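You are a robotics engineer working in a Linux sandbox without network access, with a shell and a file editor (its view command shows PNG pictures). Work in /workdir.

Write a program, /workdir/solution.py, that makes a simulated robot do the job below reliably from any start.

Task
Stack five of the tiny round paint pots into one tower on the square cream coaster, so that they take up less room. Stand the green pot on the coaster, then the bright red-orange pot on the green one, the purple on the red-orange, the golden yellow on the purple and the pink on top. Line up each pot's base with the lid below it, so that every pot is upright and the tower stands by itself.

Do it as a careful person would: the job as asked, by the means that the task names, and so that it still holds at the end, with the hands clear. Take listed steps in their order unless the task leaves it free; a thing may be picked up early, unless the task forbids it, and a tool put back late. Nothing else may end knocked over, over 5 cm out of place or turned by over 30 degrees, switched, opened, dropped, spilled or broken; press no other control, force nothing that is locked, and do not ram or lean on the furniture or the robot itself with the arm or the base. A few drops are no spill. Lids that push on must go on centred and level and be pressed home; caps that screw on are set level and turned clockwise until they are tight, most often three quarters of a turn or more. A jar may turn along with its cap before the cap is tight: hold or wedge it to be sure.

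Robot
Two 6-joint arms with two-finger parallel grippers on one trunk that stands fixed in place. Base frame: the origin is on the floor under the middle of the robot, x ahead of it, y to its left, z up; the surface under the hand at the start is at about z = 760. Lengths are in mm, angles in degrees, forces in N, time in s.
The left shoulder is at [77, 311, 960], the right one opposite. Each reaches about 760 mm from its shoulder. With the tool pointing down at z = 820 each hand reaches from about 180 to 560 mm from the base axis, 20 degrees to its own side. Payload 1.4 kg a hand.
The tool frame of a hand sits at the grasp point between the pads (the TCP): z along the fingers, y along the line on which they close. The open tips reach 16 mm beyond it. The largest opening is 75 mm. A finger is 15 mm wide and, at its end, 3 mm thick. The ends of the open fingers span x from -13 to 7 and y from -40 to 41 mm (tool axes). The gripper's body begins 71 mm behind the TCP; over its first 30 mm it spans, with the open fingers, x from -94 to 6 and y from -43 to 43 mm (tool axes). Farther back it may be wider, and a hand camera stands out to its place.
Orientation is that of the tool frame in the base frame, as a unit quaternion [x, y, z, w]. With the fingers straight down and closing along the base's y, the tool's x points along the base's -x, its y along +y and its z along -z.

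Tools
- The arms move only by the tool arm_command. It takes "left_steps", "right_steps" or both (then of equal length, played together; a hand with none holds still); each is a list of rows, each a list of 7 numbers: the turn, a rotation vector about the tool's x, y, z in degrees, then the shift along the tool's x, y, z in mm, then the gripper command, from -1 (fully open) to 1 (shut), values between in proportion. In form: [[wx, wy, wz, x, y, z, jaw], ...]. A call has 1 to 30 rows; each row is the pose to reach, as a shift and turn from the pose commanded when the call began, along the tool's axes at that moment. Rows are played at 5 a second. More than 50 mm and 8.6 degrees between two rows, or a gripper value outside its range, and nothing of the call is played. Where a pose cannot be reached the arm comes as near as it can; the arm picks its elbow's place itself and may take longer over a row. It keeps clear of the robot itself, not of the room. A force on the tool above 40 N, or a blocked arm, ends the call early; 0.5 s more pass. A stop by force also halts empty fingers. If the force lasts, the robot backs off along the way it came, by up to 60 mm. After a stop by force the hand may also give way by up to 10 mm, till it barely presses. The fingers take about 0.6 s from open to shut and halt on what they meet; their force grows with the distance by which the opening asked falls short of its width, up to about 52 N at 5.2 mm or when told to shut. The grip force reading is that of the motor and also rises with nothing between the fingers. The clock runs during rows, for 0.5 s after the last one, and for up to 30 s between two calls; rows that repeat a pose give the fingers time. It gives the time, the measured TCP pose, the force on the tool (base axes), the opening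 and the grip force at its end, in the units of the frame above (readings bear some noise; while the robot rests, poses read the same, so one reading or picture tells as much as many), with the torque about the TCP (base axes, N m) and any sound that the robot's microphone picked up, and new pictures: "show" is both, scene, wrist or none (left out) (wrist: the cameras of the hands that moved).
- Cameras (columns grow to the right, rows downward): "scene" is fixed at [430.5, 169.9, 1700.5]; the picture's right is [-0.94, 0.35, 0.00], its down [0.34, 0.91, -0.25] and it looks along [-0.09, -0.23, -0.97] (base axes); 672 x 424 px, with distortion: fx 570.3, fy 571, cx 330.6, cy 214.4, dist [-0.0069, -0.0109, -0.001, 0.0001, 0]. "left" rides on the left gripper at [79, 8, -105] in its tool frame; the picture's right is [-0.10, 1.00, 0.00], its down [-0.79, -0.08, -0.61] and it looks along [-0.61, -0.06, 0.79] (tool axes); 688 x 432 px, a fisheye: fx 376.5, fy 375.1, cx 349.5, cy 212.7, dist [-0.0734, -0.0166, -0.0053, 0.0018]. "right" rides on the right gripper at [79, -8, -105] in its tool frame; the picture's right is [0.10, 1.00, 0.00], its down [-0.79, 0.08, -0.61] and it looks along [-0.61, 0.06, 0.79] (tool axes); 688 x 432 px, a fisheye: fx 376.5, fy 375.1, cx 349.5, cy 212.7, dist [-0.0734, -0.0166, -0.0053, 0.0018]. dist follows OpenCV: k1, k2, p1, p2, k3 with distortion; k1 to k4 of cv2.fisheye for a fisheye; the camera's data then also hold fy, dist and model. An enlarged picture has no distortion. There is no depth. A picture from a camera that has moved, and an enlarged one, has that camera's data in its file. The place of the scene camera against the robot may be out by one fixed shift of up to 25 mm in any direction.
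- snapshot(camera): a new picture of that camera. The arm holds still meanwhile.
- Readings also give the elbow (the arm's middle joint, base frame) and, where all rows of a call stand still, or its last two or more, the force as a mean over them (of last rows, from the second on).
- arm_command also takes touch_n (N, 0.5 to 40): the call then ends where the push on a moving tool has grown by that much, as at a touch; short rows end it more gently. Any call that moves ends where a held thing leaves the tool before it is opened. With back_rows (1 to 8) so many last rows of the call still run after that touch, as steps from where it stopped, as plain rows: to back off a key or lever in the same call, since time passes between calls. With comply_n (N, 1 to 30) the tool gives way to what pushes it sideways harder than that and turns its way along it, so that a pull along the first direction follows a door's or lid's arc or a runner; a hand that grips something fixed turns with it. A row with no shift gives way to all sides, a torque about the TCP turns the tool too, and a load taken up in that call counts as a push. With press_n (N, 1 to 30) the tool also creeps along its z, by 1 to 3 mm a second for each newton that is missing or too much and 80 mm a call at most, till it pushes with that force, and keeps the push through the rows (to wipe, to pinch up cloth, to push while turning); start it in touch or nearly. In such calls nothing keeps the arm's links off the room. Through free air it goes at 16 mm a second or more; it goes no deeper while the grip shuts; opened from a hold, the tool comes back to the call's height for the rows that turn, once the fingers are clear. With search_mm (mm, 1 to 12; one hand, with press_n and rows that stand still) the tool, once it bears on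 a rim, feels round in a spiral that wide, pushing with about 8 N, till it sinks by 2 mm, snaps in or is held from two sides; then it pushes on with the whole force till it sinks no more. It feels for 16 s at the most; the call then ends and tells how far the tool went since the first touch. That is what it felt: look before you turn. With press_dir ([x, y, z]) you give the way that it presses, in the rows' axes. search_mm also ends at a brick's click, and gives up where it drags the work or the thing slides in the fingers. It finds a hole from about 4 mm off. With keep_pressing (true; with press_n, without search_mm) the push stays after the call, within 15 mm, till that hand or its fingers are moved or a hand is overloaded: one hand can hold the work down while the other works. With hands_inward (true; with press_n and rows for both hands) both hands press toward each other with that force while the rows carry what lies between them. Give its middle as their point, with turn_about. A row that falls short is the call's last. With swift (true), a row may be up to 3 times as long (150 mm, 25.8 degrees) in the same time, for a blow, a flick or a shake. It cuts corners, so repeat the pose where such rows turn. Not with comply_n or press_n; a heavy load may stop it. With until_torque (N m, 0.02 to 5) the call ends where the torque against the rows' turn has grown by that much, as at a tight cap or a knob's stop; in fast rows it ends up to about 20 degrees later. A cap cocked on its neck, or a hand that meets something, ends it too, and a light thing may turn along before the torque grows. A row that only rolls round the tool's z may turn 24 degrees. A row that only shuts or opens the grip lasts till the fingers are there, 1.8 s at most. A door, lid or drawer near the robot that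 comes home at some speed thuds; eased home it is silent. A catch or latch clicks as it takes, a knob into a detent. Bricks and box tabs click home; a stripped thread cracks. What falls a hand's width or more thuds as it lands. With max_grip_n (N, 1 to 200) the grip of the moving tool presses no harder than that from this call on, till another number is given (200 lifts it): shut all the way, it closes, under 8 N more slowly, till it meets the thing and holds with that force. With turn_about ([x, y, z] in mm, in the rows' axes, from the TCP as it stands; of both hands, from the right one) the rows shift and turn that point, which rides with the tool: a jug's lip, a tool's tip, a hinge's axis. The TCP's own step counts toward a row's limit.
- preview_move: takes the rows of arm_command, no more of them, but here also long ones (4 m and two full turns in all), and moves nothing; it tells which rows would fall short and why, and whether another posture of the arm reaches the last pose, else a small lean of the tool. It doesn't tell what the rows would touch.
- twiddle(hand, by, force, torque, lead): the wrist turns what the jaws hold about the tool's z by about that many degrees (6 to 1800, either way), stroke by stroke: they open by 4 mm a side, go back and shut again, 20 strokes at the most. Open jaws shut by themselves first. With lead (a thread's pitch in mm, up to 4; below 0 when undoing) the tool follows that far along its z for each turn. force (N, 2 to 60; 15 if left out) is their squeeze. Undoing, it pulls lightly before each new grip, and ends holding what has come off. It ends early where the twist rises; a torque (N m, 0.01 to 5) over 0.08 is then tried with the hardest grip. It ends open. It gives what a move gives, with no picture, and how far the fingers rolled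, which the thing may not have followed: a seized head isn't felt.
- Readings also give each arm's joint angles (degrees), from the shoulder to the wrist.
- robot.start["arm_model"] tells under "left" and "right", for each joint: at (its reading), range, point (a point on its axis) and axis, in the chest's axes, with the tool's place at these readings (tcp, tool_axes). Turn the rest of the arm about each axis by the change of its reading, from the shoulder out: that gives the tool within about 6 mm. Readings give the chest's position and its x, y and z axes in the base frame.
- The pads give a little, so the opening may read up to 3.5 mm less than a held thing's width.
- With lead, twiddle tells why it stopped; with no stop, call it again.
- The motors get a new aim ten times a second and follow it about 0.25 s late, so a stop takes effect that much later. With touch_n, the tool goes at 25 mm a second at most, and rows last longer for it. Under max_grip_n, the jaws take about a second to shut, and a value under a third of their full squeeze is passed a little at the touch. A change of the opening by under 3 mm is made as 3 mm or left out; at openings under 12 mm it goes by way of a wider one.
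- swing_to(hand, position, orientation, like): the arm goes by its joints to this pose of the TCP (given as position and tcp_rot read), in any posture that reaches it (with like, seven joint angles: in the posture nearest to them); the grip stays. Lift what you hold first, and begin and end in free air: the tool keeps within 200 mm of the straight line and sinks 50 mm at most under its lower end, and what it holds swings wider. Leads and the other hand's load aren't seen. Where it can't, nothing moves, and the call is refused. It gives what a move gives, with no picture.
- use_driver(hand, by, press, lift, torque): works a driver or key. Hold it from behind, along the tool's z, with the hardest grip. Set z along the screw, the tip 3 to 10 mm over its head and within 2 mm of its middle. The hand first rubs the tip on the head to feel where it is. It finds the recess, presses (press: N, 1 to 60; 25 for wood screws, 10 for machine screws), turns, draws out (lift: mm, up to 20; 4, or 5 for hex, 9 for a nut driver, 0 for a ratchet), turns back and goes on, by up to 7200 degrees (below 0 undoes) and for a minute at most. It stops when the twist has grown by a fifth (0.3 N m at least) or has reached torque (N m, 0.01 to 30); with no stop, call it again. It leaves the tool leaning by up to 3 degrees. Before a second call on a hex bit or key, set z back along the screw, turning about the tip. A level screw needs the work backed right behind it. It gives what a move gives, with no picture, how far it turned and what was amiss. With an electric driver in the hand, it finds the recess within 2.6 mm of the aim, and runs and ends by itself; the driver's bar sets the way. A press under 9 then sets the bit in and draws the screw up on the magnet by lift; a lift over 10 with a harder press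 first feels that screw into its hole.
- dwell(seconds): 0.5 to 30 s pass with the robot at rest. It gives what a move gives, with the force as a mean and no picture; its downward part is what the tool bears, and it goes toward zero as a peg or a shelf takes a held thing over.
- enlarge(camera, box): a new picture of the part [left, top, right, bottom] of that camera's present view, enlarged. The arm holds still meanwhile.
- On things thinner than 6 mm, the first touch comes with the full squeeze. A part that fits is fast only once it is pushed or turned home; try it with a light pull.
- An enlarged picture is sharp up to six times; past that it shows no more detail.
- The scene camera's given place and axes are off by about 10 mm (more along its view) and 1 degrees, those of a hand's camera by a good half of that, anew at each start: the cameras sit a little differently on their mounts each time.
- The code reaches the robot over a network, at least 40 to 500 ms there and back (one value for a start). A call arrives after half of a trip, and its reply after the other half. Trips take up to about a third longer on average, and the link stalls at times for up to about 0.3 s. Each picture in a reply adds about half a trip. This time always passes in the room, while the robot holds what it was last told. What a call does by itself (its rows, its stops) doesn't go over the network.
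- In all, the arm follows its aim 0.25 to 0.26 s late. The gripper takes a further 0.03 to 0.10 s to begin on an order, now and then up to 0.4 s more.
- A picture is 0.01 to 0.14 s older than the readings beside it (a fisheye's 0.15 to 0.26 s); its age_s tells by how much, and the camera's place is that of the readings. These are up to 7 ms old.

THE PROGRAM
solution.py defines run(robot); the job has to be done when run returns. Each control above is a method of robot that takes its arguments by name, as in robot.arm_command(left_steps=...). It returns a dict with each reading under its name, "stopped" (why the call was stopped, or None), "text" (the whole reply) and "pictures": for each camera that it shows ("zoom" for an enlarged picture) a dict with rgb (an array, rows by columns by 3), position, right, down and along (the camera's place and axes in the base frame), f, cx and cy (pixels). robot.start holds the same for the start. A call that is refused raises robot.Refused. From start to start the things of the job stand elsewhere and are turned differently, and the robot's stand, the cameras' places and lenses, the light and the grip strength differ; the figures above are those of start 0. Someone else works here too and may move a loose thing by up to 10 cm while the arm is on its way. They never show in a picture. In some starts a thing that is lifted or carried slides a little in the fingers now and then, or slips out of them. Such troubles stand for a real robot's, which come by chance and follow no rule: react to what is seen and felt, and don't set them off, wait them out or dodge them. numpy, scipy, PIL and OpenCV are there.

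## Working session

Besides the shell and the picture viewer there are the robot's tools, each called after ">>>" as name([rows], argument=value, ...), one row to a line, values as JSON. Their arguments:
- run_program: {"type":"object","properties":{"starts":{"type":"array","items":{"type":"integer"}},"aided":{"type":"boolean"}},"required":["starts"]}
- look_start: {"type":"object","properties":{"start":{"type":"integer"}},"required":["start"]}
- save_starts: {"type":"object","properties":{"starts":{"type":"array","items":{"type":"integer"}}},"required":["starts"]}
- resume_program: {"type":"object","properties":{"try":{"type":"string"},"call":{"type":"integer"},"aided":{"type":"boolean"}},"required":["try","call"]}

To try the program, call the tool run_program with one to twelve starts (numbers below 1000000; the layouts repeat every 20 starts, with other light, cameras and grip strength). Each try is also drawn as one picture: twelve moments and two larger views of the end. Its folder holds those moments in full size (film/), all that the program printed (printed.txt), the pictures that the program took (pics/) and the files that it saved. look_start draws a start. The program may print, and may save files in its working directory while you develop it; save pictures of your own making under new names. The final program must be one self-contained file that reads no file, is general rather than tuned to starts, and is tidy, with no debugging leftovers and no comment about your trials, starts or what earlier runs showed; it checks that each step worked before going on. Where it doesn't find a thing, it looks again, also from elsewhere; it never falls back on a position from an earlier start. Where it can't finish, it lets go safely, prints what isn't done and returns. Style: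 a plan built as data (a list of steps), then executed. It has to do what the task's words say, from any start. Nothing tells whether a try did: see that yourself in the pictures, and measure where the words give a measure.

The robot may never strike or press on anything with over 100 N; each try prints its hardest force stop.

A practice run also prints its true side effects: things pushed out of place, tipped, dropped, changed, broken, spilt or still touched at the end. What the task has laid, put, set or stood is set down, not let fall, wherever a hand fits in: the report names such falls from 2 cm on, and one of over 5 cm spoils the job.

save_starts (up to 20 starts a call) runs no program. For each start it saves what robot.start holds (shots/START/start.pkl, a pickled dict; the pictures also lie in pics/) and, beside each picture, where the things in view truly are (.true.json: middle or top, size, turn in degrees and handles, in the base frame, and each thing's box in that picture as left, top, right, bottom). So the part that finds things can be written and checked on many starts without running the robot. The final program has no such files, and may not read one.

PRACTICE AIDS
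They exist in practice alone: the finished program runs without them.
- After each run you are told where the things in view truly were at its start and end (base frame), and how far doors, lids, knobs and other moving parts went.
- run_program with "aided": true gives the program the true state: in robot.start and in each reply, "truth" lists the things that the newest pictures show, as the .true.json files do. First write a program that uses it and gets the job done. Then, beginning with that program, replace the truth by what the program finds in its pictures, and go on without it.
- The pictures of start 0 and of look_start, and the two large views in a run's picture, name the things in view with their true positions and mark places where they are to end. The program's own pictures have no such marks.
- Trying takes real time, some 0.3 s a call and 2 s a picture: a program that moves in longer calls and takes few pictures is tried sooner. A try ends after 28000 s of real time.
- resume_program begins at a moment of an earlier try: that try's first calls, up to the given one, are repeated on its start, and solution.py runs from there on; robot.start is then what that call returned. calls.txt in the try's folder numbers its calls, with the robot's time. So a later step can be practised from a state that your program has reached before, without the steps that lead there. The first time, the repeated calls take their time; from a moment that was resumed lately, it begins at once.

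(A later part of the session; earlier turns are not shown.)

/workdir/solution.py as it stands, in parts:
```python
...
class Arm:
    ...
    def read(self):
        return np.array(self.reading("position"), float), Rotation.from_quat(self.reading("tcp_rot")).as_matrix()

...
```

View /workdir/tmp/a.png

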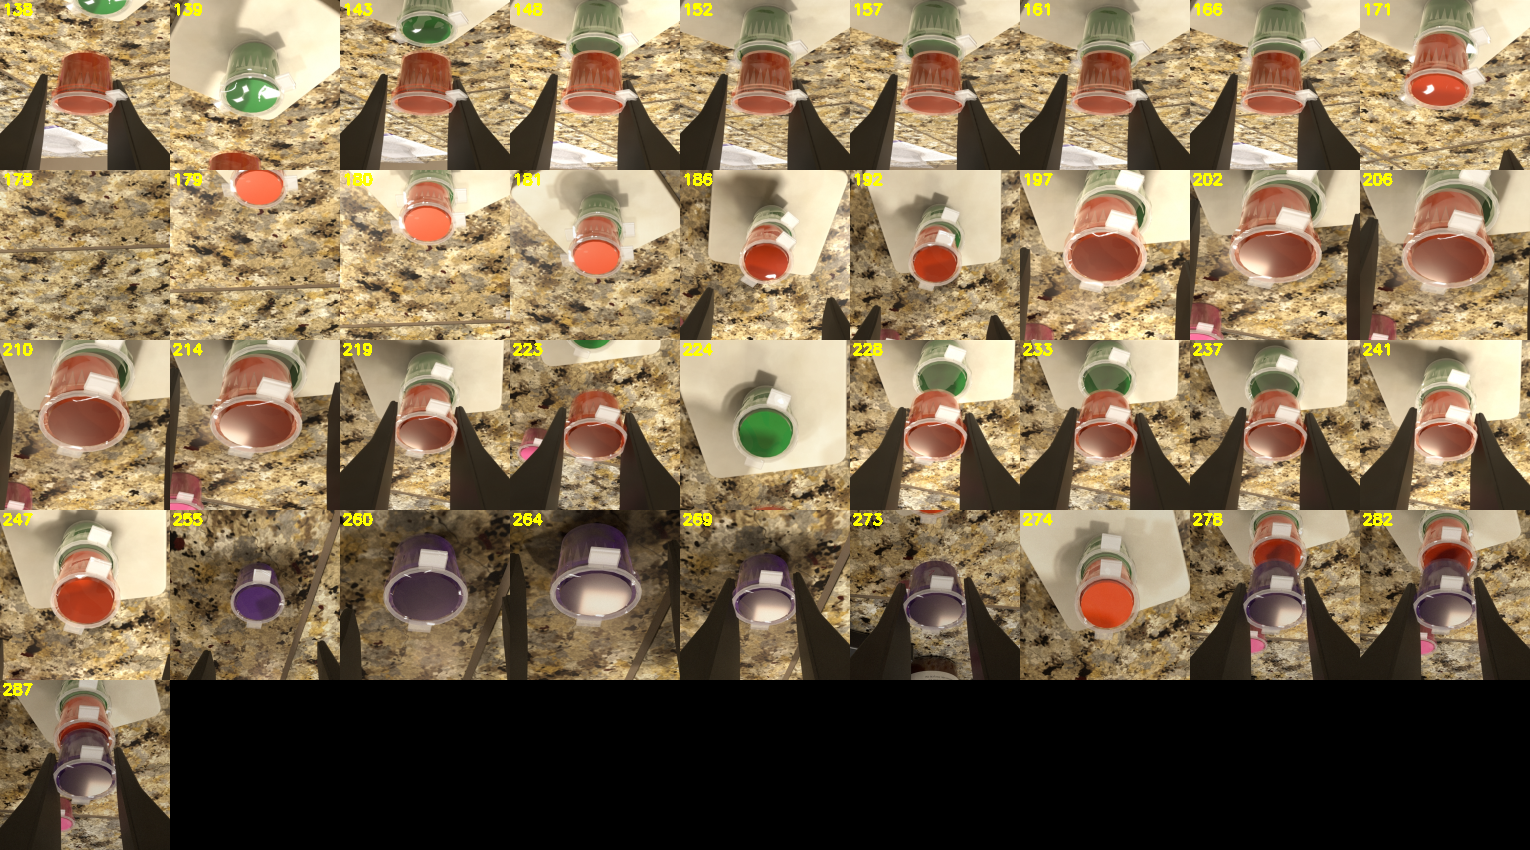

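View /workdir/tmp/b.png

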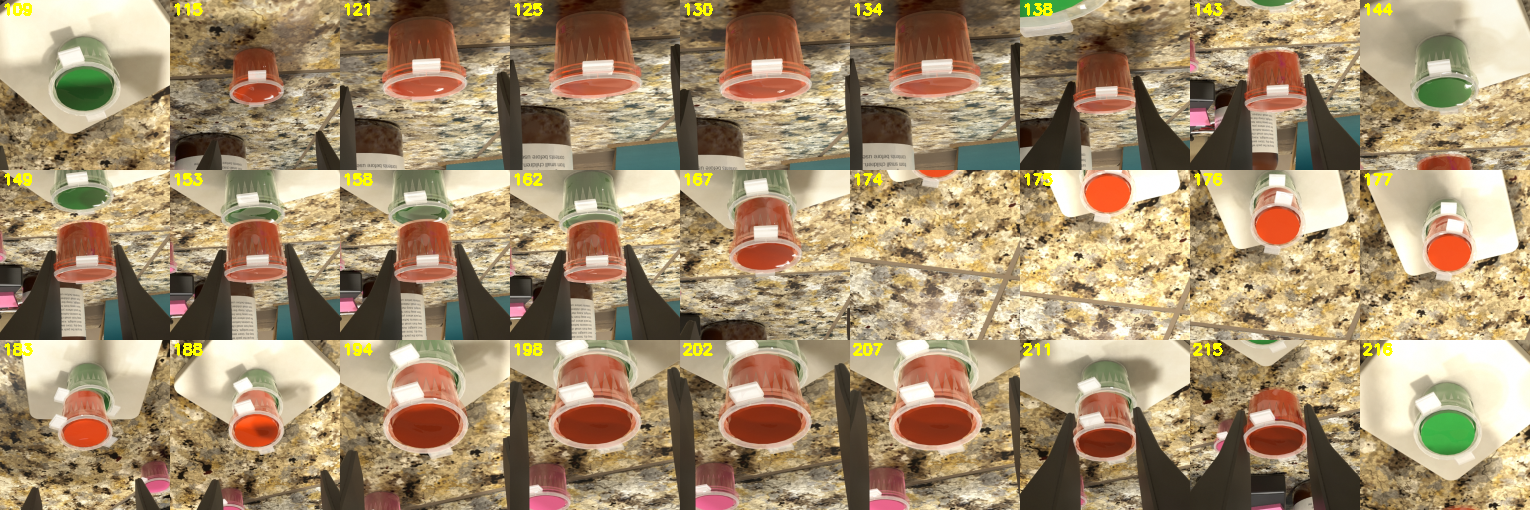

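View /workdir/tmp/c.png

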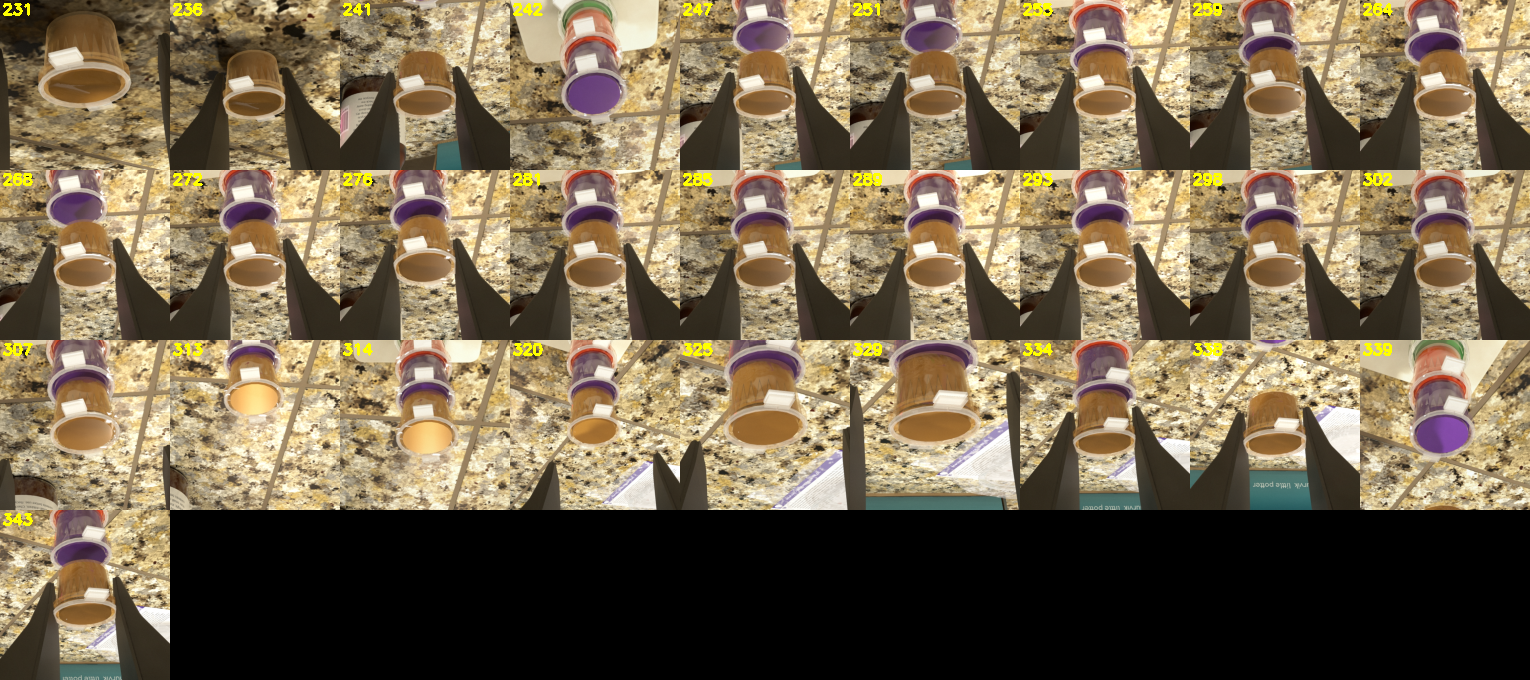

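>>> run_program(starts=[310,311,312,313,314,315,316,317,318,319])

```text
start 310: the program ran to its end; ended at 433 s after 302 calls; force stops 0; side effects: none; picture: runs/029_start310/film.png
truly, at the start (base frame, mm): green paint pot middle [361.0, 64.0, 769.0], turned 135.0 degrees; square clay coaster middle [484.0, -30.0, 764.0], turned -137.0 degrees; orange paint pot middle [552.0, -99.0, 769.0], turned 135.0 degrees; purple paint pot middle [445.0, 49.0, 769.0], turned 135.0 degrees; yellow paint pot middle [332.0, -21.0, 769.0], turned 135.0 degrees; pink paint pot middle [495.0, -156.0, 769.0], turned 135.0 degrees; pink paint pot lid middle [495.0, -156.0, 779.0], turned to -0.0 degrees (shut 0.0, open 150.0); yellow paint pot lid middle [333.0, -22.0, 779.0], turned to -0.0 degrees (shut 0.0, open 150.0); tea light carton lid middle [347.0, -364.0, 829.0], turned to -0.0 degrees (shut 0.0, open 170.0); lid middle [406.0, -395.0, 868.0], turned 135.0 degrees; tea light carton middle [346.0, -362.0, 794.0], turned 125.0 degrees; orange paint pot lid middle [552.0, -99.0, 779.0], turned to -0.0 degrees (shut 0.0, open 150.0); green paint pot lid middle [361.0, 63.0, 779.0], turned to -0.0 degrees (shut 0.0, open 150.0); oil bottle middle [406.0, -395.0, 816.0], turned 135.0 degrees; toffee bag middle [489.0, -355.0, 785.0], turned 120.0 degrees; purple paint pot lid middle [446.0, 49.0, 779.0], turned to -0.0 degrees (shut 0.0, open 150.0)
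truly, at the end (base frame, mm): green paint pot middle [483.0, -31.0, 777.0], turned 135.0 degrees; square clay coaster middle [484.0, -30.0, 764.0], turned -137.0 degrees; orange paint pot middle [481.0, -30.0, 797.0], turned 137.0 degrees; purple paint pot middle [481.0, -29.0, 817.0], turned 165.0 degrees; yellow paint pot middle [481.0, -29.0, 837.0], turned 105.0 degrees; pink paint pot middle [481.0, -29.0, 857.0], turned 135.0 degrees; lid middle [406.0, -395.0, 868.0], turned 135.0 degrees; tea light carton lid middle [347.0, -364.0, 829.0], turned to -0.0 degrees (shut 0.0, open 170.0); damp clay cup middle [206.0, -636.0, 789.0], turned 135.0 degrees; ware board middle [191.0, -643.0, 764.0], turned 135.0 degrees; oil bottle middle [406.0, -395.0, 816.0], turned 135.0 degrees; tea light carton middle [346.0, -362.0, 794.0], turned 125.0 degrees; damp clay bowl middle [238.0, -709.0, 785.0], turned 135.0 degrees; craft moss middle [456.0, -464.0, 772.0], turned 135.0 degrees; brown paint pot lid middle [400.0, -683.0, 779.0], turned to -0.0 degrees (shut 0.0, open 150.0); wooden bead middle [473.0, -512.0, 769.0], turned 135.0 degrees
truly, parts that move: pink paint pot lid turns from 0 (shut) to 150 (open) degrees: -0 at the start, -0 to -0 on the way, -0 at the end; yellow paint pot lid turns from 0 (shut) to 150 (open) degrees: -0 at the start, -0 to -0 on the way, -0 at the end; tea light carton lid turns from 0 (shut) to 170 (open) degrees: -0 at the start, -0 to -0 on the way, -0 at the end; orange paint pot lid turns from 0 (shut) to 150 (open) degrees: -0 at the start, -0 to -0 on the way, -0 at the end; green paint pot lid turns from 0 (shut) to 150 (open) degrees: -0 at the start, -0 to -0 on the way, -0 at the end; purple paint pot lid turns from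 0 (shut) to 150 (open) degrees: -0 at the start, -0 to -0 on the way, -0 at the end; brown paint pot lid turns from 0 (shut) to 150 (open) degrees: -0 at the start, -0 to -0 on the way, -0 at the end
Setback at 'grip': the red-orange pot is not well between the fingers.
The five pots stand in one tower.

start 311: the program ran to its end; ended at 487 s after 314 calls; force stops 0; side effects: none; picture: runs/029_start311/film.png
truly, at the start (base frame, mm): green paint pot middle [431.0, 134.0, 769.0], turned 135.0 degrees; square clay coaster middle [467.0, -40.0, 764.0], turned 93.0 degrees; orange paint pot middle [622.0, -28.0, 769.0], turned 135.0 degrees; purple paint pot middle [516.0, 120.0, 769.0], turned 135.0 degrees; yellow paint pot middle [403.0, 49.0, 769.0], turned 135.0 degrees; pink paint pot middle [566.0, -85.0, 769.0], turned 135.0 degrees; green paint pot lid middle [432.0, 134.0, 779.0], turned to -0.0 degrees (shut 0.0, open 150.0); yellow paint pot lid middle [403.0, 49.0, 779.0], turned to -0.0 degrees (shut 0.0, open 150.0); purple paint pot lid middle [517.0, 120.0, 779.0], turned to -0.0 degrees (shut 0.0, open 150.0); tea light carton lid middle [418.0, -293.0, 829.0], turned to -0.0 degrees (shut 0.0, open 170.0); tea light carton middle [417.0, -292.0, 794.0], turned 125.0 degrees; lid middle [477.0, -325.0, 868.0], turned 135.0 degrees; oil bottle middle [477.0, -325.0, 816.0], turned 135.0 degrees; pink paint pot lid middle [566.0, -85.0, 779.0], turned to -0.0 degrees (shut 0.0, open 150.0); orange paint pot lid middle [623.0, -29.0, 779.0], turned to -0.0 degrees (shut 0.0, open 150.0); toffee bag middle [560.0, -285.0, 785.0], turned 120.0 degrees
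truly, at the end (base frame, mm): green paint pot middle [467.0, -40.0, 777.0], turned 135.0 degrees; square clay coaster middle [467.0, -40.0, 764.0], turned 93.0 degrees; orange paint pot middle [467.0, -40.0, 797.0], turned 135.0 degrees; purple paint pot middle [467.0, -40.0, 817.0], turned 135.0 degrees; yellow paint pot middle [468.0, -40.0, 837.0], turned 75.0 degrees; pink paint pot middle [469.0, -40.0, 857.0], turned 137.0 degrees; damp clay cup middle [276.0, -565.0, 789.0], turned 135.0 degrees; ware board middle [262.0, -573.0, 764.0], turned 135.0 degrees; damp clay bowl middle [309.0, -639.0, 785.0], turned 135.0 degrees; wire loop tool middle [198.0, -662.0, 765.0], turned 139.0 degrees; wooden potter's rib middle [105.0, -572.0, 762.0], turned 155.0 degrees; rubber stamp middle [120.0, -679.0, 799.0], turned 149.0 degrees; dial middle [28.0, -636.0, 808.0], turned to 0.0 degrees (shut 0.0, open 355.0); kitchen timer middle [28.0, -636.0, 777.0], turned -165.0 degrees; ware card middle [194.0, -767.0, 760.0], turned 126.0 degrees; blue ink pad middle [72.0, -731.0, 767.0], turned 133.0 degrees
truly, parts that move: green paint pot lid turns from 0 (shut) to 150 (open) degrees: -0 at the start, -0 to -0 on the way, -0 at the end; yellow paint pot lid turns from 0 (shut) to 150 (open) degrees: -0 at the start, -0 to -0 on the way, -0 at the end; purple paint pot lid turns from 0 (shut) to 150 (open) degrees: -0 at the start, -0 to -0 on the way, -0 at the end; tea light carton lid turns from 0 (shut) to 170 (open) degrees: -0 at the start, -0 to -0 on the way, -0 at the end; pink paint pot lid turns from 0 (shut) to 150 (open) degrees: -0 at the start, -0 to -0 on the way, -0 at the end; orange paint pot lid turns from 0 (shut) to 150 (open) degrees: -0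 at the start, -0 to -0 on the way, -0 at the end; brown paint pot lid turns from 0 (shut) to 150 (open) degrees: -0 at the start, -0 to -0 on the way, -0 at the end; dial turns from 0 (shut) to 355 (open) degrees: 0 at the start, 0 to 0 on the way, 0 at the end
The five pots stand in one tower.

start 312: the program ran to its end; ended at 485 s after 302 calls; force stops 0; side effects: none; picture: runs/029_start312/film.png
truly, at the start (base frame, mm): green paint pot middle [396.0, 99.0, 769.0], turned 135.0 degrees; square clay coaster middle [400.0, -67.0, 764.0], turned 111.0 degrees; orange paint pot middle [587.0, -64.0, 769.0], turned 135.0 degrees; purple paint pot middle [481.0, 85.0, 769.0], turned 135.0 degrees; yellow paint pot middle [368.0, 14.0, 769.0], turned 135.0 degrees; pink paint pot middle [530.0, -120.0, 769.0], turned 135.0 degrees; green paint pot lid middle [396.0, 99.0, 779.0], turned to -0.0 degrees (shut 0.0, open 150.0); yellow paint pot lid middle [368.0, 14.0, 779.0], turned to -0.0 degrees (shut 0.0, open 150.0); purple paint pot lid middle [481.0, 84.0, 779.0], turned to -0.0 degrees (shut 0.0, open 150.0); tea light carton lid middle [382.0, -329.0, 829.0], turned to -0.0 degrees (shut 0.0, open 170.0); lid middle [442.0, -360.0, 868.0], turned 135.0 degrees; tea light carton middle [381.0, -327.0, 794.0], turned 125.0 degrees; oil bottle middle [442.0, -360.0, 816.0], turned 135.0 degrees; pink paint pot lid middle [531.0, -121.0, 779.0], turned to -0.0 degrees (shut 0.0, open 150.0); orange paint pot lid middle [587.0, -64.0, 779.0], turned to -0.0 degrees (shut 0.0, open 150.0); toffee bag middle [525.0, -320.0, 785.0], turned 120.0 degrees
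truly, at the end (base frame, mm): green paint pot middle [399.0, -65.0, 777.0], turned 68.0 degrees; square clay coaster middle [400.0, -67.0, 764.0], turned 111.0 degrees; orange paint pot middle [399.0, -65.0, 797.0], turned 135.0 degrees; purple paint pot middle [399.0, -65.0, 817.0], turned 35.0 degrees; yellow paint pot middle [398.0, -65.0, 837.0], turned 136.0 degrees; pink paint pot middle [398.0, -64.0, 857.0], turned 135.0 degrees; damp clay cup middle [241.0, -600.0, 789.0], turned 135.0 degrees; ware board middle [226.0, -608.0, 764.0], turned 135.0 degrees; damp clay bowl middle [274.0, -674.0, 785.0], turned 135.0 degrees; wooden potter's rib middle [70.0, -608.0, 762.0], turned 155.0 degrees; wire loop tool middle [163.0, -697.0, 765.0], turned 139.0 degrees; rubber stamp middle [85.0, -714.0, 799.0], turned 149.0 degrees; lid middle [442.0, -360.0, 868.0], turned 135.0 degrees; tea light carton lid middle [382.0, -329.0, 829.0], turned to -0.0 degrees (shut 0.0, open 170.0); dial middle [-7.0, -672.0, 808.0], turned to 0.0 degrees (shut 0.0, open 355.0); brown paint pot lid middle [435.0, -647.0, 779.0], turned to -0.0 degrees (shut 0.0, open 150.0)
truly, parts that move: green paint pot lid turns from 0 (shut) to 150 (open) degrees: -0 at the start, -0 to -0 on the way, -0 at the end; yellow paint pot lid turns from 0 (shut) to 150 (open) degrees: -0 at the start, -0 to -0 on the way, -0 at the end; purple paint pot lid turns from 0 (shut) to 150 (open) degrees: -0 at the start, -0 to -0 on the way, -0 at the end; tea light carton lid turns from 0 (shut) to 170 (open) degrees: -0 at the start, -0 to -0 on the way, -0 at the end; pink paint pot lid turns from 0 (shut) to 150 (open) degrees: -0 at the start, -0 to -0 on the way, -0 at the end; orange paint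 pot lid turns from 0 (shut) to 150 (open) degrees: -0 at the start, -0 to -0 on the way, -0 at the end; brown paint pot lid turns from 0 (shut) to 150 (open) degrees: -0 at the start, -0 to -0 on the way, -0 at the end; dial turns from 0 (shut) to 355 (open) degrees: 0 at the start, 0 to 0 on the way, 0 at the end
Setback at 'approach': the green pot is not where it was.
The five pots stand in one tower.

start 313: the program ran to its end; ended at 483 s after 335 calls; force stops 0; side effects: none; picture: runs/029_start313/film.png
truly, at the start (base frame, mm): green paint pot middle [396.0, 99.0, 769.0], turned 135.0 degrees; square clay coaster middle [389.0, -141.0, 764.0], turned 161.0 degrees; orange paint pot middle [587.0, -64.0, 769.0], turned 135.0 degrees; purple paint pot middle [481.0, 85.0, 769.0], turned 135.0 degrees; yellow paint pot middle [368.0, 14.0, 769.0], turned 135.0 degrees; pink paint pot middle [530.0, -120.0, 769.0], turned 135.0 degrees; green paint pot lid middle [396.0, 99.0, 779.0], turned to -0.0 degrees (shut 0.0, open 150.0); yellow paint pot lid middle [368.0, 14.0, 779.0], turned to -0.0 degrees (shut 0.0, open 150.0); tea light carton lid middle [382.0, -329.0, 829.0], turned to -0.0 degrees (shut 0.0, open 170.0); purple paint pot lid middle [481.0, 84.0, 779.0], turned to -0.0 degrees (shut 0.0, open 150.0); lid middle [442.0, -360.0, 868.0], turned 135.0 degrees; tea light carton middle [381.0, -327.0, 794.0], turned 125.0 degrees; oil bottle middle [442.0, -360.0, 816.0], turned 135.0 degrees; pink paint pot lid middle [531.0, -121.0, 779.0], turned to -0.0 degrees (shut 0.0, open 150.0); toffee bag middle [525.0, -320.0, 785.0], turned 120.0 degrees; orange paint pot lid middle [587.0, -64.0, 779.0], turned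 to -0.0 degrees (shut 0.0, open 150.0)
truly, at the end (base frame, mm): green paint pot middle [389.0, -144.0, 777.0], turned 135.0 degrees; square clay coaster middle [389.0, -141.0, 764.0], turned 161.0 degrees; orange paint pot middle [390.0, -144.0, 797.0], turned 135.0 degrees; purple paint pot middle [389.0, -144.0, 817.0], turned 124.0 degrees; yellow paint pot middle [389.0, -144.0, 837.0], turned 125.0 degrees; pink paint pot middle [390.0, -144.0, 857.0], turned 135.0 degrees; damp clay cup middle [241.0, -600.0, 789.0], turned 135.0 degrees; ware board middle [226.0, -608.0, 764.0], turned 135.0 degrees; damp clay bowl middle [274.0, -674.0, 785.0], turned 135.0 degrees; wire loop tool middle [163.0, -697.0, 765.0], turned 139.0 degrees; lid middle [442.0, -360.0, 868.0], turned 135.0 degrees; brown paint pot lid middle [435.0, -647.0, 779.0], turned to -0.0 degrees (shut 0.0, open 150.0); wooden potter's rib middle [70.0, -608.0, 762.0], turned 155.0 degrees; tea light carton lid middle [382.0, -329.0, 829.0], turned to -0.0 degrees (shut 0.0, open 170.0); brown paint pot middle [435.0, -647.0, 769.0], turned 135.0 degrees; rubber stamp middle [85.0, -714.0, 799.0], turned 149.0 degrees
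truly, parts that move: green paint pot lid turns from 0 (shut) to 150 (open) degrees: -0 at the start, -0 to -0 on the way, -0 at the end; yellow paint pot lid turns from 0 (shut) to 150 (open) degrees: -0 at the start, -0 to -0 on the way, -0 at the end; tea light carton lid turns from 0 (shut) to 170 (open) degrees: -0 at the start, -0 to -0 on the way, -0 at the end; purple paint pot lid turns from 0 (shut) to 150 (open) degrees: -0 at the start, -0 to -0 on the way, -0 at the end; pink paint pot lid turns from 0 (shut) to 150 (open) degrees: -0 at the start, -0 to -0 on the way, -0 at the end; orange paint pot lid turns from 0 (shut) to 150 (open) degrees: -0 at the start, -0 to -0 on the way, -0 at the end; brown paint pot lid turns from 0 (shut) to 150 (open) degrees: -0 at the start, -0 to -0 on the way, -0 at the end; dial turns from 0 (shut) to 355 (open) degrees: 0 at the start, 0 to 0 on the way, 0 at the end
Setback at 'check': the purple pot is not seen to stand true.
The five pots stand in one tower.

start 314: the program ran to its end; ended at 416 s after 265 calls; force stops 0; side effects: none; picture: runs/029_start314/film.png
truly, at the start (base frame, mm): green paint pot middle [361.0, 64.0, 769.0], turned 135.0 degrees; square clay coaster middle [382.0, -100.0, 764.0], turned 135.0 degrees; orange paint pot middle [552.0, -99.0, 769.0], turned 135.0 degrees; purple paint pot middle [445.0, 49.0, 769.0], turned 135.0 degrees; yellow paint pot middle [332.0, -21.0, 769.0], turned 135.0 degrees; pink paint pot middle [495.0, -156.0, 769.0], turned 135.0 degrees; green paint pot lid middle [361.0, 63.0, 779.0], turned to -0.0 degrees (shut 0.0, open 150.0); yellow paint pot lid middle [333.0, -22.0, 779.0], turned to -0.0 degrees (shut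 0.0, open 150.0); tea light carton lid middle [347.0, -364.0, 829.0], turned to -0.0 degrees (shut 0.0, open 170.0); lid middle [406.0, -395.0, 868.0], turned 135.0 degrees; purple paint pot lid middle [446.0, 49.0, 779.0], turned to -0.0 degrees (shut 0.0, open 150.0); tea light carton middle [346.0, -362.0, 794.0], turned 125.0 degrees; oil bottle middle [406.0, -395.0, 816.0], turned 135.0 degrees; pink paint pot lid middle [495.0, -156.0, 779.0], turned to -0.0 degrees (shut 0.0, open 150.0); toffee bag middle [489.0, -355.0, 785.0], turned 120.0 degrees; orange paint pot lid middle [552.0, -99.0, 779.0], turned to -0.0 degrees (shut 0.0, open 150.0)
truly, at the end (base frame, mm): green paint pot middle [381.0, -101.0, 777.0], turned 135.0 degrees; square clay coaster middle [382.0, -100.0, 764.0], turned 135.0 degrees; orange paint pot middle [381.0, -101.0, 797.0], turned 135.0 degrees; purple paint pot middle [381.0, -101.0, 817.0], turned 135.0 degrees; yellow paint pot middle [381.0, -101.0, 837.0], turned 136.0 degrees; pink paint pot middle [382.0, -101.0, 857.0], turned 135.0 degrees; damp clay cup middle [206.0, -636.0, 789.0], turned 135.0 degrees; lid middle [406.0, -395.0, 868.0], turned 135.0 degrees; tea light carton lid middle [347.0, -364.0, 829.0], turned to -0.0 degrees (shut 0.0, open 170.0); ware board middle [191.0, -643.0, 764.0], turned 135.0 degrees; damp clay bowl middle [238.0, -709.0, 785.0], turned 135.0 degrees; oil bottle middle [406.0, -395.0, 816.0], turned 135.0 degrees; tea light carton middle [346.0, -362.0, 794.0], turned 125.0 degrees; brown paint pot lid middle [400.0, -683.0, 779.0], turned to -0.0 degrees (shut 0.0, open 150.0); brown paint pot middle [400.0, -682.0, 769.0], turned 135.0 degrees; craft moss middle [456.0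, -464.0, 772.0], turned 135.0 degrees
truly, parts that move: green paint pot lid turns from 0 (shut) to 150 (open) degrees: -0 at the start, -0 to -0 on the way, -0 at the end; yellow paint pot lid turns from 0 (shut) to 150 (open) degrees: -0 at the start, -0 to -0 on the way, -0 at the end; tea light carton lid turns from 0 (shut) to 170 (open) degrees: -0 at the start, -0 to -0 on the way, -0 at the end; purple paint pot lid turns from 0 (shut) to 150 (open) degrees: -0 at the start, -0 to -0 on the way, -0 at the end; pink paint pot lid turns from 0 (shut) to 150 (open) degrees: -0 at the start, -0 to -0 on the way, -0 at the end; orange paint pot lid turns from 0 (shut) to 150 (open) degrees: -0 at the start, -0 to -0 on the way, -0 at the end; brown paint pot lid turns from 0 (shut) to 150 (open) degrees: -0 at the start, -0 to -0 on the way, -0 at the end
The five pots stand in one tower.

start 315: the program ran to its end; ended at 494 s after 330 calls; force stops 0; side effects: none; picture: runs/029_start315/film.png
truly, at the start (base frame, mm): green paint pot middle [396.0, 99.0, 769.0], turned 135.0 degrees; square clay coaster middle [516.0, -31.0, 764.0], turned 140.0 degrees; orange paint pot middle [587.0, -64.0, 769.0], turned 135.0 degrees; purple paint pot middle [481.0, 85.0, 769.0], turned 135.0 degrees; yellow paint pot middle [368.0, 14.0, 769.0], turned 135.0 degrees; pink paint pot middle [530.0, -120.0, 769.0], turned 135.0 degrees; green paint pot lid middle [396.0, 99.0, 779.0], turned to -0.0 degrees (shut 0.0, open 150.0); tea light carton lid middle [382.0, -329.0, 829.0], turned to -0.0 degrees (shut 0.0, open 170.0); purple paint pot lid middle [481.0, 84.0, 779.0], turned to -0.0 degrees (shut 0.0, open 150.0); tea light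 carton middle [381.0, -327.0, 794.0], turned 125.0 degrees; lid middle [442.0, -360.0, 868.0], turned 135.0 degrees; yellow paint pot lid middle [368.0, 14.0, 779.0], turned to -0.0 degrees (shut 0.0, open 150.0); oil bottle middle [442.0, -360.0, 816.0], turned 135.0 degrees; pink paint pot lid middle [531.0, -121.0, 779.0], turned to -0.0 degrees (shut 0.0, open 150.0); toffee bag middle [525.0, -320.0, 785.0], turned 120.0 degrees; orange paint pot lid middle [587.0, -64.0, 779.0], turned to -0.0 degrees (shut 0.0, open 150.0)
truly, at the end (base frame, mm): green paint pot middle [515.0, -30.0, 777.0], turned 146.0 degrees; square clay coaster middle [516.0, -31.0, 764.0], turned 140.0 degrees; orange paint pot middle [514.0, -31.0, 797.0], turned 134.0 degrees; purple paint pot middle [514.0, -32.0, 817.0], turned 135.0 degrees; yellow paint pot middle [513.0, -32.0, 837.0], turned 165.0 degrees; pink paint pot middle [513.0, -33.0, 857.0], turned 156.0 degrees; damp clay cup middle [241.0, -600.0, 789.0], turned 135.0 degrees; ware board middle [226.0, -608.0, 764.0], turned 135.0 degrees; damp clay bowl middle [274.0, -674.0, 785.0], turned 135.0 degrees; lid middle [442.0, -360.0, 868.0], turned 135.0 degrees; wooden potter's rib middle [70.0, -608.0, 762.0], turned 155.0 degrees; wire loop tool middle [163.0, -697.0, 765.0], turned 139.0 degrees; tea light carton lid middle [382.0, -329.0, 829.0], turned to -0.0 degrees (shut 0.0, open 170.0); rubber stamp middle [85.0, -714.0, 799.0], turned 149.0 degrees; brown paint pot lid middle [435.0, -647.0, 779.0], turned to -0.0 degrees (shut 0.0, open 150.0); brown paint pot middle [435.0, -647.0, 769.0], turned 135.0 degrees
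truly, parts that move: green paint pot lid turns from 0 (shut) to 150 (open) degrees: -0 at the start, -0 to -0 on the way, -0 at the end; tea light carton lid turns from 0 (shut) to 170 (open) degrees: -0 at the start, -0 to -0 on the way, -0 at the end; purple paint pot lid turns from 0 (shut) to 150 (open) degrees: -0 at the start, -0 to -0 on the way, -0 at the end; yellow paint pot lid turns from 0 (shut) to 150 (open) degrees: -0 at the start, -0 to -0 on the way, -0 at the end; pink paint pot lid turns from 0 (shut) to 150 (open) degrees: -0 at the start, -0 to -0 on the way, -0 at the end; orange paint pot lid turns from 0 (shut) to 150 (open) degrees: -0 at the start, -0 to -0 on the way, -0 at the end; brown paint pot lid turns from 0 (shut) to 150 (open) degrees: -0 at the start, -0 to -0 on the way, -0 at the end
The five pots stand in one tower.

start 316: the program ran to its end; ended at 462 s after 287 calls; force stops 0; side effects: none; picture: runs/029_start316/film.png
truly, at the start (base frame, mm): green paint pot middle [431.0, 64.0, 769.0], turned 135.0 degrees; square clay coaster middle [506.0, -47.0, 764.0], turned -97.0 degrees; orange paint pot middle [622.0, -99.0, 769.0], turned 135.0 degrees; purple paint pot middle [516.0, 49.0, 769.0], turned 135.0 degrees; yellow paint pot middle [403.0, -21.0, 769.0], turned 135.0 degrees; pink paint pot middle [566.0, -156.0, 769.0], turned 135.0 degrees; green paint pot lid middle [432.0, 63.0, 779.0], turned to -0.0 degrees (shut 0.0, open 150.0); yellow paint pot lid middle [403.0, -22.0, 779.0], turned to -0.0 degrees (shut 0.0, open 150.0); purple paint pot lid middle [517.0, 49.0, 779.0], turned to -0.0 degrees (shut 0.0, open 150.0); tea light carton lid middle [418.0, -364.0,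 829.0], turned to -0.0 degrees (shut 0.0, open 170.0); tea light carton middle [417.0, -362.0, 794.0], turned 125.0 degrees; lid middle [477.0, -395.0, 868.0], turned 135.0 degrees; oil bottle middle [477.0, -395.0, 816.0], turned 135.0 degrees; pink paint pot lid middle [566.0, -156.0, 779.0], turned to -0.0 degrees (shut 0.0, open 150.0); toffee bag middle [560.0, -355.0, 785.0], turned 120.0 degrees; orange paint pot lid middle [623.0, -99.0, 779.0], turned to -0.0 degrees (shut 0.0, open 150.0)
truly, at the end (base frame, mm): green paint pot middle [506.0, -46.0, 777.0], turned 136.0 degrees; square clay coaster middle [506.0, -47.0, 764.0], turned -97.0 degrees; orange paint pot middle [505.0, -47.0, 797.0], turned 139.0 degrees; purple paint pot middle [506.0, -48.0, 817.0], turned 135.0 degrees; yellow paint pot middle [506.0, -48.0, 837.0], turned 95.0 degrees; pink paint pot middle [506.0, -48.0, 857.0], turned 135.0 degrees; damp clay cup middle [276.0, -636.0, 789.0], turned 135.0 degrees; ware board middle [262.0, -643.0, 764.0], turned 135.0 degrees; damp clay bowl middle [309.0, -709.0, 785.0], turned 135.0 degrees; wooden potter's rib middle [105.0, -643.0, 762.0], turned 155.0 degrees; tea light carton lid middle [418.0, -364.0, 829.0], turned to -0.0 degrees (shut 0.0, open 170.0); wire loop tool middle [198.0, -733.0, 765.0], turned 139.0 degrees; lid middle [477.0, -395.0, 868.0], turned 135.0 degrees; rubber stamp middle [120.0, -750.0, 799.0], turned 149.0 degrees; dial middle [28.0, -707.0, 808.0], turned to 0.0 degrees (shut 0.0, open 355.0); tea light carton middle [417.0, -362.0, 794.0], turned 125.0 degrees
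truly, parts that move: green paint pot lid turns from 0 (shut) to 150 (open) degrees: -0 at the start, -0 to -0 on the way, -0 at the end; yellow paint pot lid turns from 0 (shut) to 150 (open) degrees: -0 at the start, -0 to -0 on the way, -0 at the end; purple paint pot lid turns from 0 (shut) to 150 (open) degrees: -0 at the start, -0 to -0 on the way, -0 at the end; tea light carton lid turns from 0 (shut) to 170 (open) degrees: -0 at the start, -0 to -0 on the way, -0 at the end; pink paint pot lid turns from 0 (shut) to 150 (open) degrees: -0 at the start, -0 to -0 on the way, -0 at the end; orange paint pot lid turns from 0 (shut) to 150 (open) degrees: -0 at the start, -0 to -0 on the way, -0 at the end; brown paint pot lid turns from 0 (shut) to 150 (open) degrees: -0 at the start, -0 to -0 on the way, -0 at the end; dial turns from 0 (shut) to 355 (open) degrees: 0 at the start, 0 to 0 on the way, 0 at the end
The five pots stand in one tower.

start 317: the program ran to its end; ended at 428 s after 283 calls; force stops 0; side effects: none; picture: runs/029_start317/film.png
truly, at the start (base frame, mm): green paint pot middle [361.0, 64.0, 769.0], turned 135.0 degrees; square clay coaster middle [344.0, -107.0, 764.0], turned -125.0 degrees; orange paint pot middle [552.0, -99.0, 769.0], turned 135.0 degrees; purple paint pot middle [445.0, 49.0, 769.0], turned 135.0 degrees; yellow paint pot middle [332.0, -21.0, 769.0], turned 135.0 degrees; pink paint pot middle [495.0, -156.0, 769.0], turned 135.0 degrees; green paint pot lid middle [361.0, 63.0, 779.0], turned to -0.0 degrees (shut 0.0, open 150.0); yellow paint pot lid middle [333.0, -22.0, 779.0], turned to -0.0 degrees (shut 0.0, open 150.0); purple paint pot lid middle [446.0, 49.0,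 779.0], turned to -0.0 degrees (shut 0.0, open 150.0); tea light carton lid middle [347.0, -364.0, 829.0], turned to -0.0 degrees (shut 0.0, open 170.0); lid middle [406.0, -395.0, 868.0], turned 135.0 degrees; tea light carton middle [346.0, -362.0, 794.0], turned 125.0 degrees; pink paint pot lid middle [495.0, -156.0, 779.0], turned to -0.0 degrees (shut 0.0, open 150.0); oil bottle middle [406.0, -395.0, 816.0], turned 135.0 degrees; toffee bag middle [489.0, -355.0, 785.0], turned 120.0 degrees; orange paint pot lid middle [552.0, -99.0, 779.0], turned to -0.0 degrees (shut 0.0, open 150.0)
truly, at the end (base frame, mm): green paint pot middle [344.0, -107.0, 777.0], turned 135.0 degrees; square clay coaster middle [344.0, -107.0, 764.0], turned -125.0 degrees; orange paint pot middle [344.0, -107.0, 797.0], turned 135.0 degrees; purple paint pot middle [344.0, -107.0, 817.0], turned 135.0 degrees; yellow paint pot middle [344.0, -108.0, 837.0], turned 135.0 degrees; pink paint pot middle [344.0, -109.0, 857.0], turned 135.0 degrees; damp clay cup middle [206.0, -636.0, 789.0], turned 135.0 degrees; lid middle [406.0, -395.0, 868.0], turned 135.0 degrees; tea light carton lid middle [347.0, -364.0, 829.0], turned to -0.0 degrees (shut 0.0, open 170.0); ware board middle [191.0, -643.0, 764.0], turned 135.0 degrees; damp clay bowl middle [238.0, -709.0, 785.0], turned 135.0 degrees; oil bottle middle [406.0, -395.0, 816.0], turned 135.0 degrees; tea light carton middle [346.0, -362.0, 794.0], turned 125.0 degrees; brown paint pot lid middle [400.0, -683.0, 779.0], turned to -0.0 degrees (shut 0.0, open 150.0); brown paint pot middle [400.0, -682.0, 769.0], turned 135.0 degrees; craft moss middle [456.0, -464.0, 772.0], turned 135.0 degrees
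truly, parts that move: green paint pot lid turns from 0 (shut) to 150 (open) degrees: -0 at the start, -0 to -0 on the way, -0 at the end; yellow paint pot lid turns from 0 (shut) to 150 (open) degrees: -0 at the start, -0 to -0 on the way, -0 at the end; purple paint pot lid turns from 0 (shut) to 150 (open) degrees: -0 at the start, -0 to -0 on the way, -0 at the end; tea light carton lid turns from 0 (shut) to 170 (open) degrees: -0 at the start, -0 to -0 on the way, -0 at the end; pink paint pot lid turns from 0 (shut) to 150 (open) degrees: -0 at the start, -0 to -0 on the way, -0 at the end; orange paint pot lid turns from 0 (shut) to 150 (open) degrees: -0 at the start, -0 to -0 on the way, -0 at the end; brown paint pot lid turns from 0 (shut) to 150 (open) degrees: -0 at the start, -0 to -0 on the way, -0 at the end
The five pots stand in one tower.

start 318: the program ran to its end; ended at 531 s after 277 calls; force stops 0; side effects: none; picture: runs/029_start318/film.png
truly, at the start (base frame, mm): green paint pot middle [396.0, 99.0, 769.0], turned 135.0 degrees; square clay coaster middle [527.0, 23.0, 764.0], turned -34.0 degrees; orange paint pot middle [587.0, -64.0, 769.0], turned 135.0 degrees; purple paint pot middle [481.0, 85.0, 769.0], turned 135.0 degrees; yellow paint pot middle [368.0, 14.0, 769.0], turned 135.0 degrees; pink paint pot middle [530.0, -120.0, 769.0], turned 135.0 degrees; yellow paint pot lid middle [368.0, 14.0, 779.0], turned to -0.0 degrees (shut 0.0, open 150.0); green paint pot lid middle [396.0, 99.0, 779.0], turned to -0.0 degrees (shut 0.0, open 150.0); purple paint pot lid middle [481.0, 84.0, 779.0], turned to -0.0 degrees (shut 0.0, open 150.0); tea light carton lid middle [382.0, -329.0, 829.0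], turned to -0.0 degrees (shut 0.0, open 170.0); tea light carton middle [381.0, -327.0, 794.0], turned 125.0 degrees; lid middle [442.0, -360.0, 868.0], turned 135.0 degrees; pink paint pot lid middle [531.0, -121.0, 779.0], turned to -0.0 degrees (shut 0.0, open 150.0); oil bottle middle [442.0, -360.0, 816.0], turned 135.0 degrees; orange paint pot lid middle [587.0, -64.0, 779.0], turned to -0.0 degrees (shut 0.0, open 150.0); toffee bag middle [525.0, -320.0, 785.0], turned 120.0 degrees
truly, at the end (base frame, mm): green paint pot middle [524.0, 24.0, 777.0], turned 135.0 degrees; square clay coaster middle [527.0, 23.0, 764.0], turned -34.0 degrees; orange paint pot middle [524.0, 24.0, 797.0], turned 133.0 degrees; purple paint pot middle [524.0, 24.0, 817.0], turned 135.0 degrees; yellow paint pot middle [525.0, 24.0, 837.0], turned 134.0 degrees; pink paint pot middle [526.0, 25.0, 857.0], turned 111.0 degrees; damp clay cup middle [241.0, -600.0, 789.0], turned 135.0 degrees; ware board middle [226.0, -608.0, 764.0], turned 135.0 degrees; lid middle [442.0, -360.0, 868.0], turned 135.0 degrees; tea light carton lid middle [382.0, -329.0, 829.0], turned to -0.0 degrees (shut 0.0, open 170.0); damp clay bowl middle [274.0, -674.0, 785.0], turned 135.0 degrees; tea light carton middle [381.0, -327.0, 794.0], turned 125.0 degrees; oil bottle middle [442.0, -360.0, 816.0], turned 135.0 degrees; wooden potter's rib middle [70.0, -608.0, 762.0], turned 155.0 degrees; wire loop tool middle [163.0, -697.0, 765.0], turned 139.0 degrees; brown paint pot lid middle [435.0, -647.0, 779.0], turned to -0.0 degrees (shut 0.0, open 150.0)
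truly, parts that move: yellow paint pot lid turns from 0 (shut) to 150 (open) degrees: -0 at the start, -0 to -0 on the way, -0 at the end; green paint pot lid turns from 0 (shut) to 150 (open) degrees: -0 at the start, -0 to -0 on the way, -0 at the end; purple paint pot lid turns from 0 (shut) to 150 (open) degrees: -0 at the start, -0 to -0 on the way, -0 at the end; tea light carton lid turns from 0 (shut) to 170 (open) degrees: -0 at the start, -0 to -0 on the way, -0 at the end; pink paint pot lid turns from 0 (shut) to 150 (open) degrees: -0 at the start, -0 to -0 on the way, -0 at the end; orange paint pot lid turns from 0 (shut) to 150 (open) degrees: -0 at the start, -0 to -0 on the way, -0 at the end; brown paint pot lid turns from 0 (shut) to 150 (open) degrees: -0 at the start, -0 to -0 on the way, -0 at the end
Setback at 'approach': the pink pot is not where it was.
The five pots stand in one tower.

start 319: the program ran to its end; ended at 387 s after 273 calls; force stops 0; side effects: none; picture: runs/029_start319/film.png
truly, at the start (base frame, mm): green paint pot middle [396.0, 99.0, 769.0], turned 135.0 degrees; square clay coaster middle [435.0, -47.0, 764.0], turned -128.0 degrees; orange paint pot middle [587.0, -64.0, 769.0], turned 135.0 degrees; purple paint pot middle [481.0, 85.0, 769.0], turned 135.0 degrees; yellow paint pot middle [368.0, 14.0, 769.0], turned 135.0 degrees; pink paint pot middle [530.0, -120.0, 769.0], turned 135.0 degrees; tea light carton lid middle [382.0, -329.0, 829.0], turned to -0.0 degrees (shut 0.0, open 170.0); yellow paint pot lid middle [368.0, 14.0, 779.0], turned to -0.0 degrees (shut 0.0, open 150.0); pink paint pot lid middle [531.0, -121.0, 779.0], turned to -0.0 degrees (shut 0.0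, open 150.0); tea light carton middle [381.0, -327.0, 794.0], turned 125.0 degrees; lid middle [442.0, -360.0, 868.0], turned 135.0 degrees; green paint pot lid middle [396.0, 99.0, 779.0], turned to -0.0 degrees (shut 0.0, open 150.0); oil bottle middle [442.0, -360.0, 816.0], turned 135.0 degrees; toffee bag middle [525.0, -320.0, 785.0], turned 120.0 degrees; orange paint pot lid middle [587.0, -64.0, 779.0], turned to -0.0 degrees (shut 0.0, open 150.0); purple paint pot lid middle [481.0, 84.0, 779.0], turned to -0.0 degrees (shut 0.0, open 150.0)
truly, at the end (base frame, mm): green paint pot middle [432.0, -48.0, 777.0], turned 135.0 degrees; square clay coaster middle [435.0, -47.0, 764.0], turned -128.0 degrees; orange paint pot middle [433.0, -48.0, 797.0], turned 135.0 degrees; purple paint pot middle [434.0, -49.0, 817.0], turned 135.0 degrees; yellow paint pot middle [434.0, -49.0, 837.0], turned 135.0 degrees; pink paint pot middle [433.0, -49.0, 857.0], turned 145.0 degrees; damp clay cup middle [241.0, -600.0, 789.0], turned 135.0 degrees; ware board middle [226.0, -608.0, 764.0], turned 135.0 degrees; damp clay bowl middle [274.0, -674.0, 785.0], turned 135.0 degrees; tea light carton lid middle [382.0, -329.0, 829.0], turned to -0.0 degrees (shut 0.0, open 170.0); lid middle [442.0, -360.0, 868.0], turned 135.0 degrees; wooden potter's rib middle [70.0, -608.0, 762.0], turned 155.0 degrees; wire loop tool middle [163.0, -697.0, 765.0], turned 139.0 degrees; tea light carton middle [381.0, -327.0, 794.0], turned 125.0 degrees; oil bottle middle [442.0, -360.0, 816.0], turned 135.0 degrees; rubber stamp middle [85.0, -714.0, 799.0], turned 149.0 degrees
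truly, parts that move: tea light carton lid turns from 0 (shut) to 170 (open) degrees: -0 at the start, -0 to -0 on the way, -0 at the end; yellow paint pot lid turns from 0 (shut) to 150 (open) degrees: -0 at the start, -0 to -0 on the way, -0 at the end; pink paint pot lid turns from 0 (shut) to 150 (open) degrees: -0 at the start, -0 to -0 on the way, -0 at the end; green paint pot lid turns from 0 (shut) to 150 (open) degrees: -0 at the start, -0 to -0 on the way, -0 at the end; orange paint pot lid turns from 0 (shut) to 150 (open) degrees: -0 at the start, -0 to -0 on the way, -0 at the end; purple paint pot lid turns from 0 (shut) to 150 (open) degrees: -0 at the start, -0 to -0 on the way, -0 at the end; brown paint pot lid turns from 0 (shut) to 150 (open) degrees: -0 at the start, -0 to -0 on the way, -0 at the end
The five pots stand in one tower.
```

```bash
cd /workdir && cmp solution.py tmp/final_v1.py && echo same && python3 -c "import ast;ast.parse(open('solution.py').read());print('parses')" && wc -l solution.py && grep -nE "open\(|dbg|imwrite|pickle|truth|np\.load|np\.save" solution.py | head
```

```text
same
parses
1347 solution.py
```

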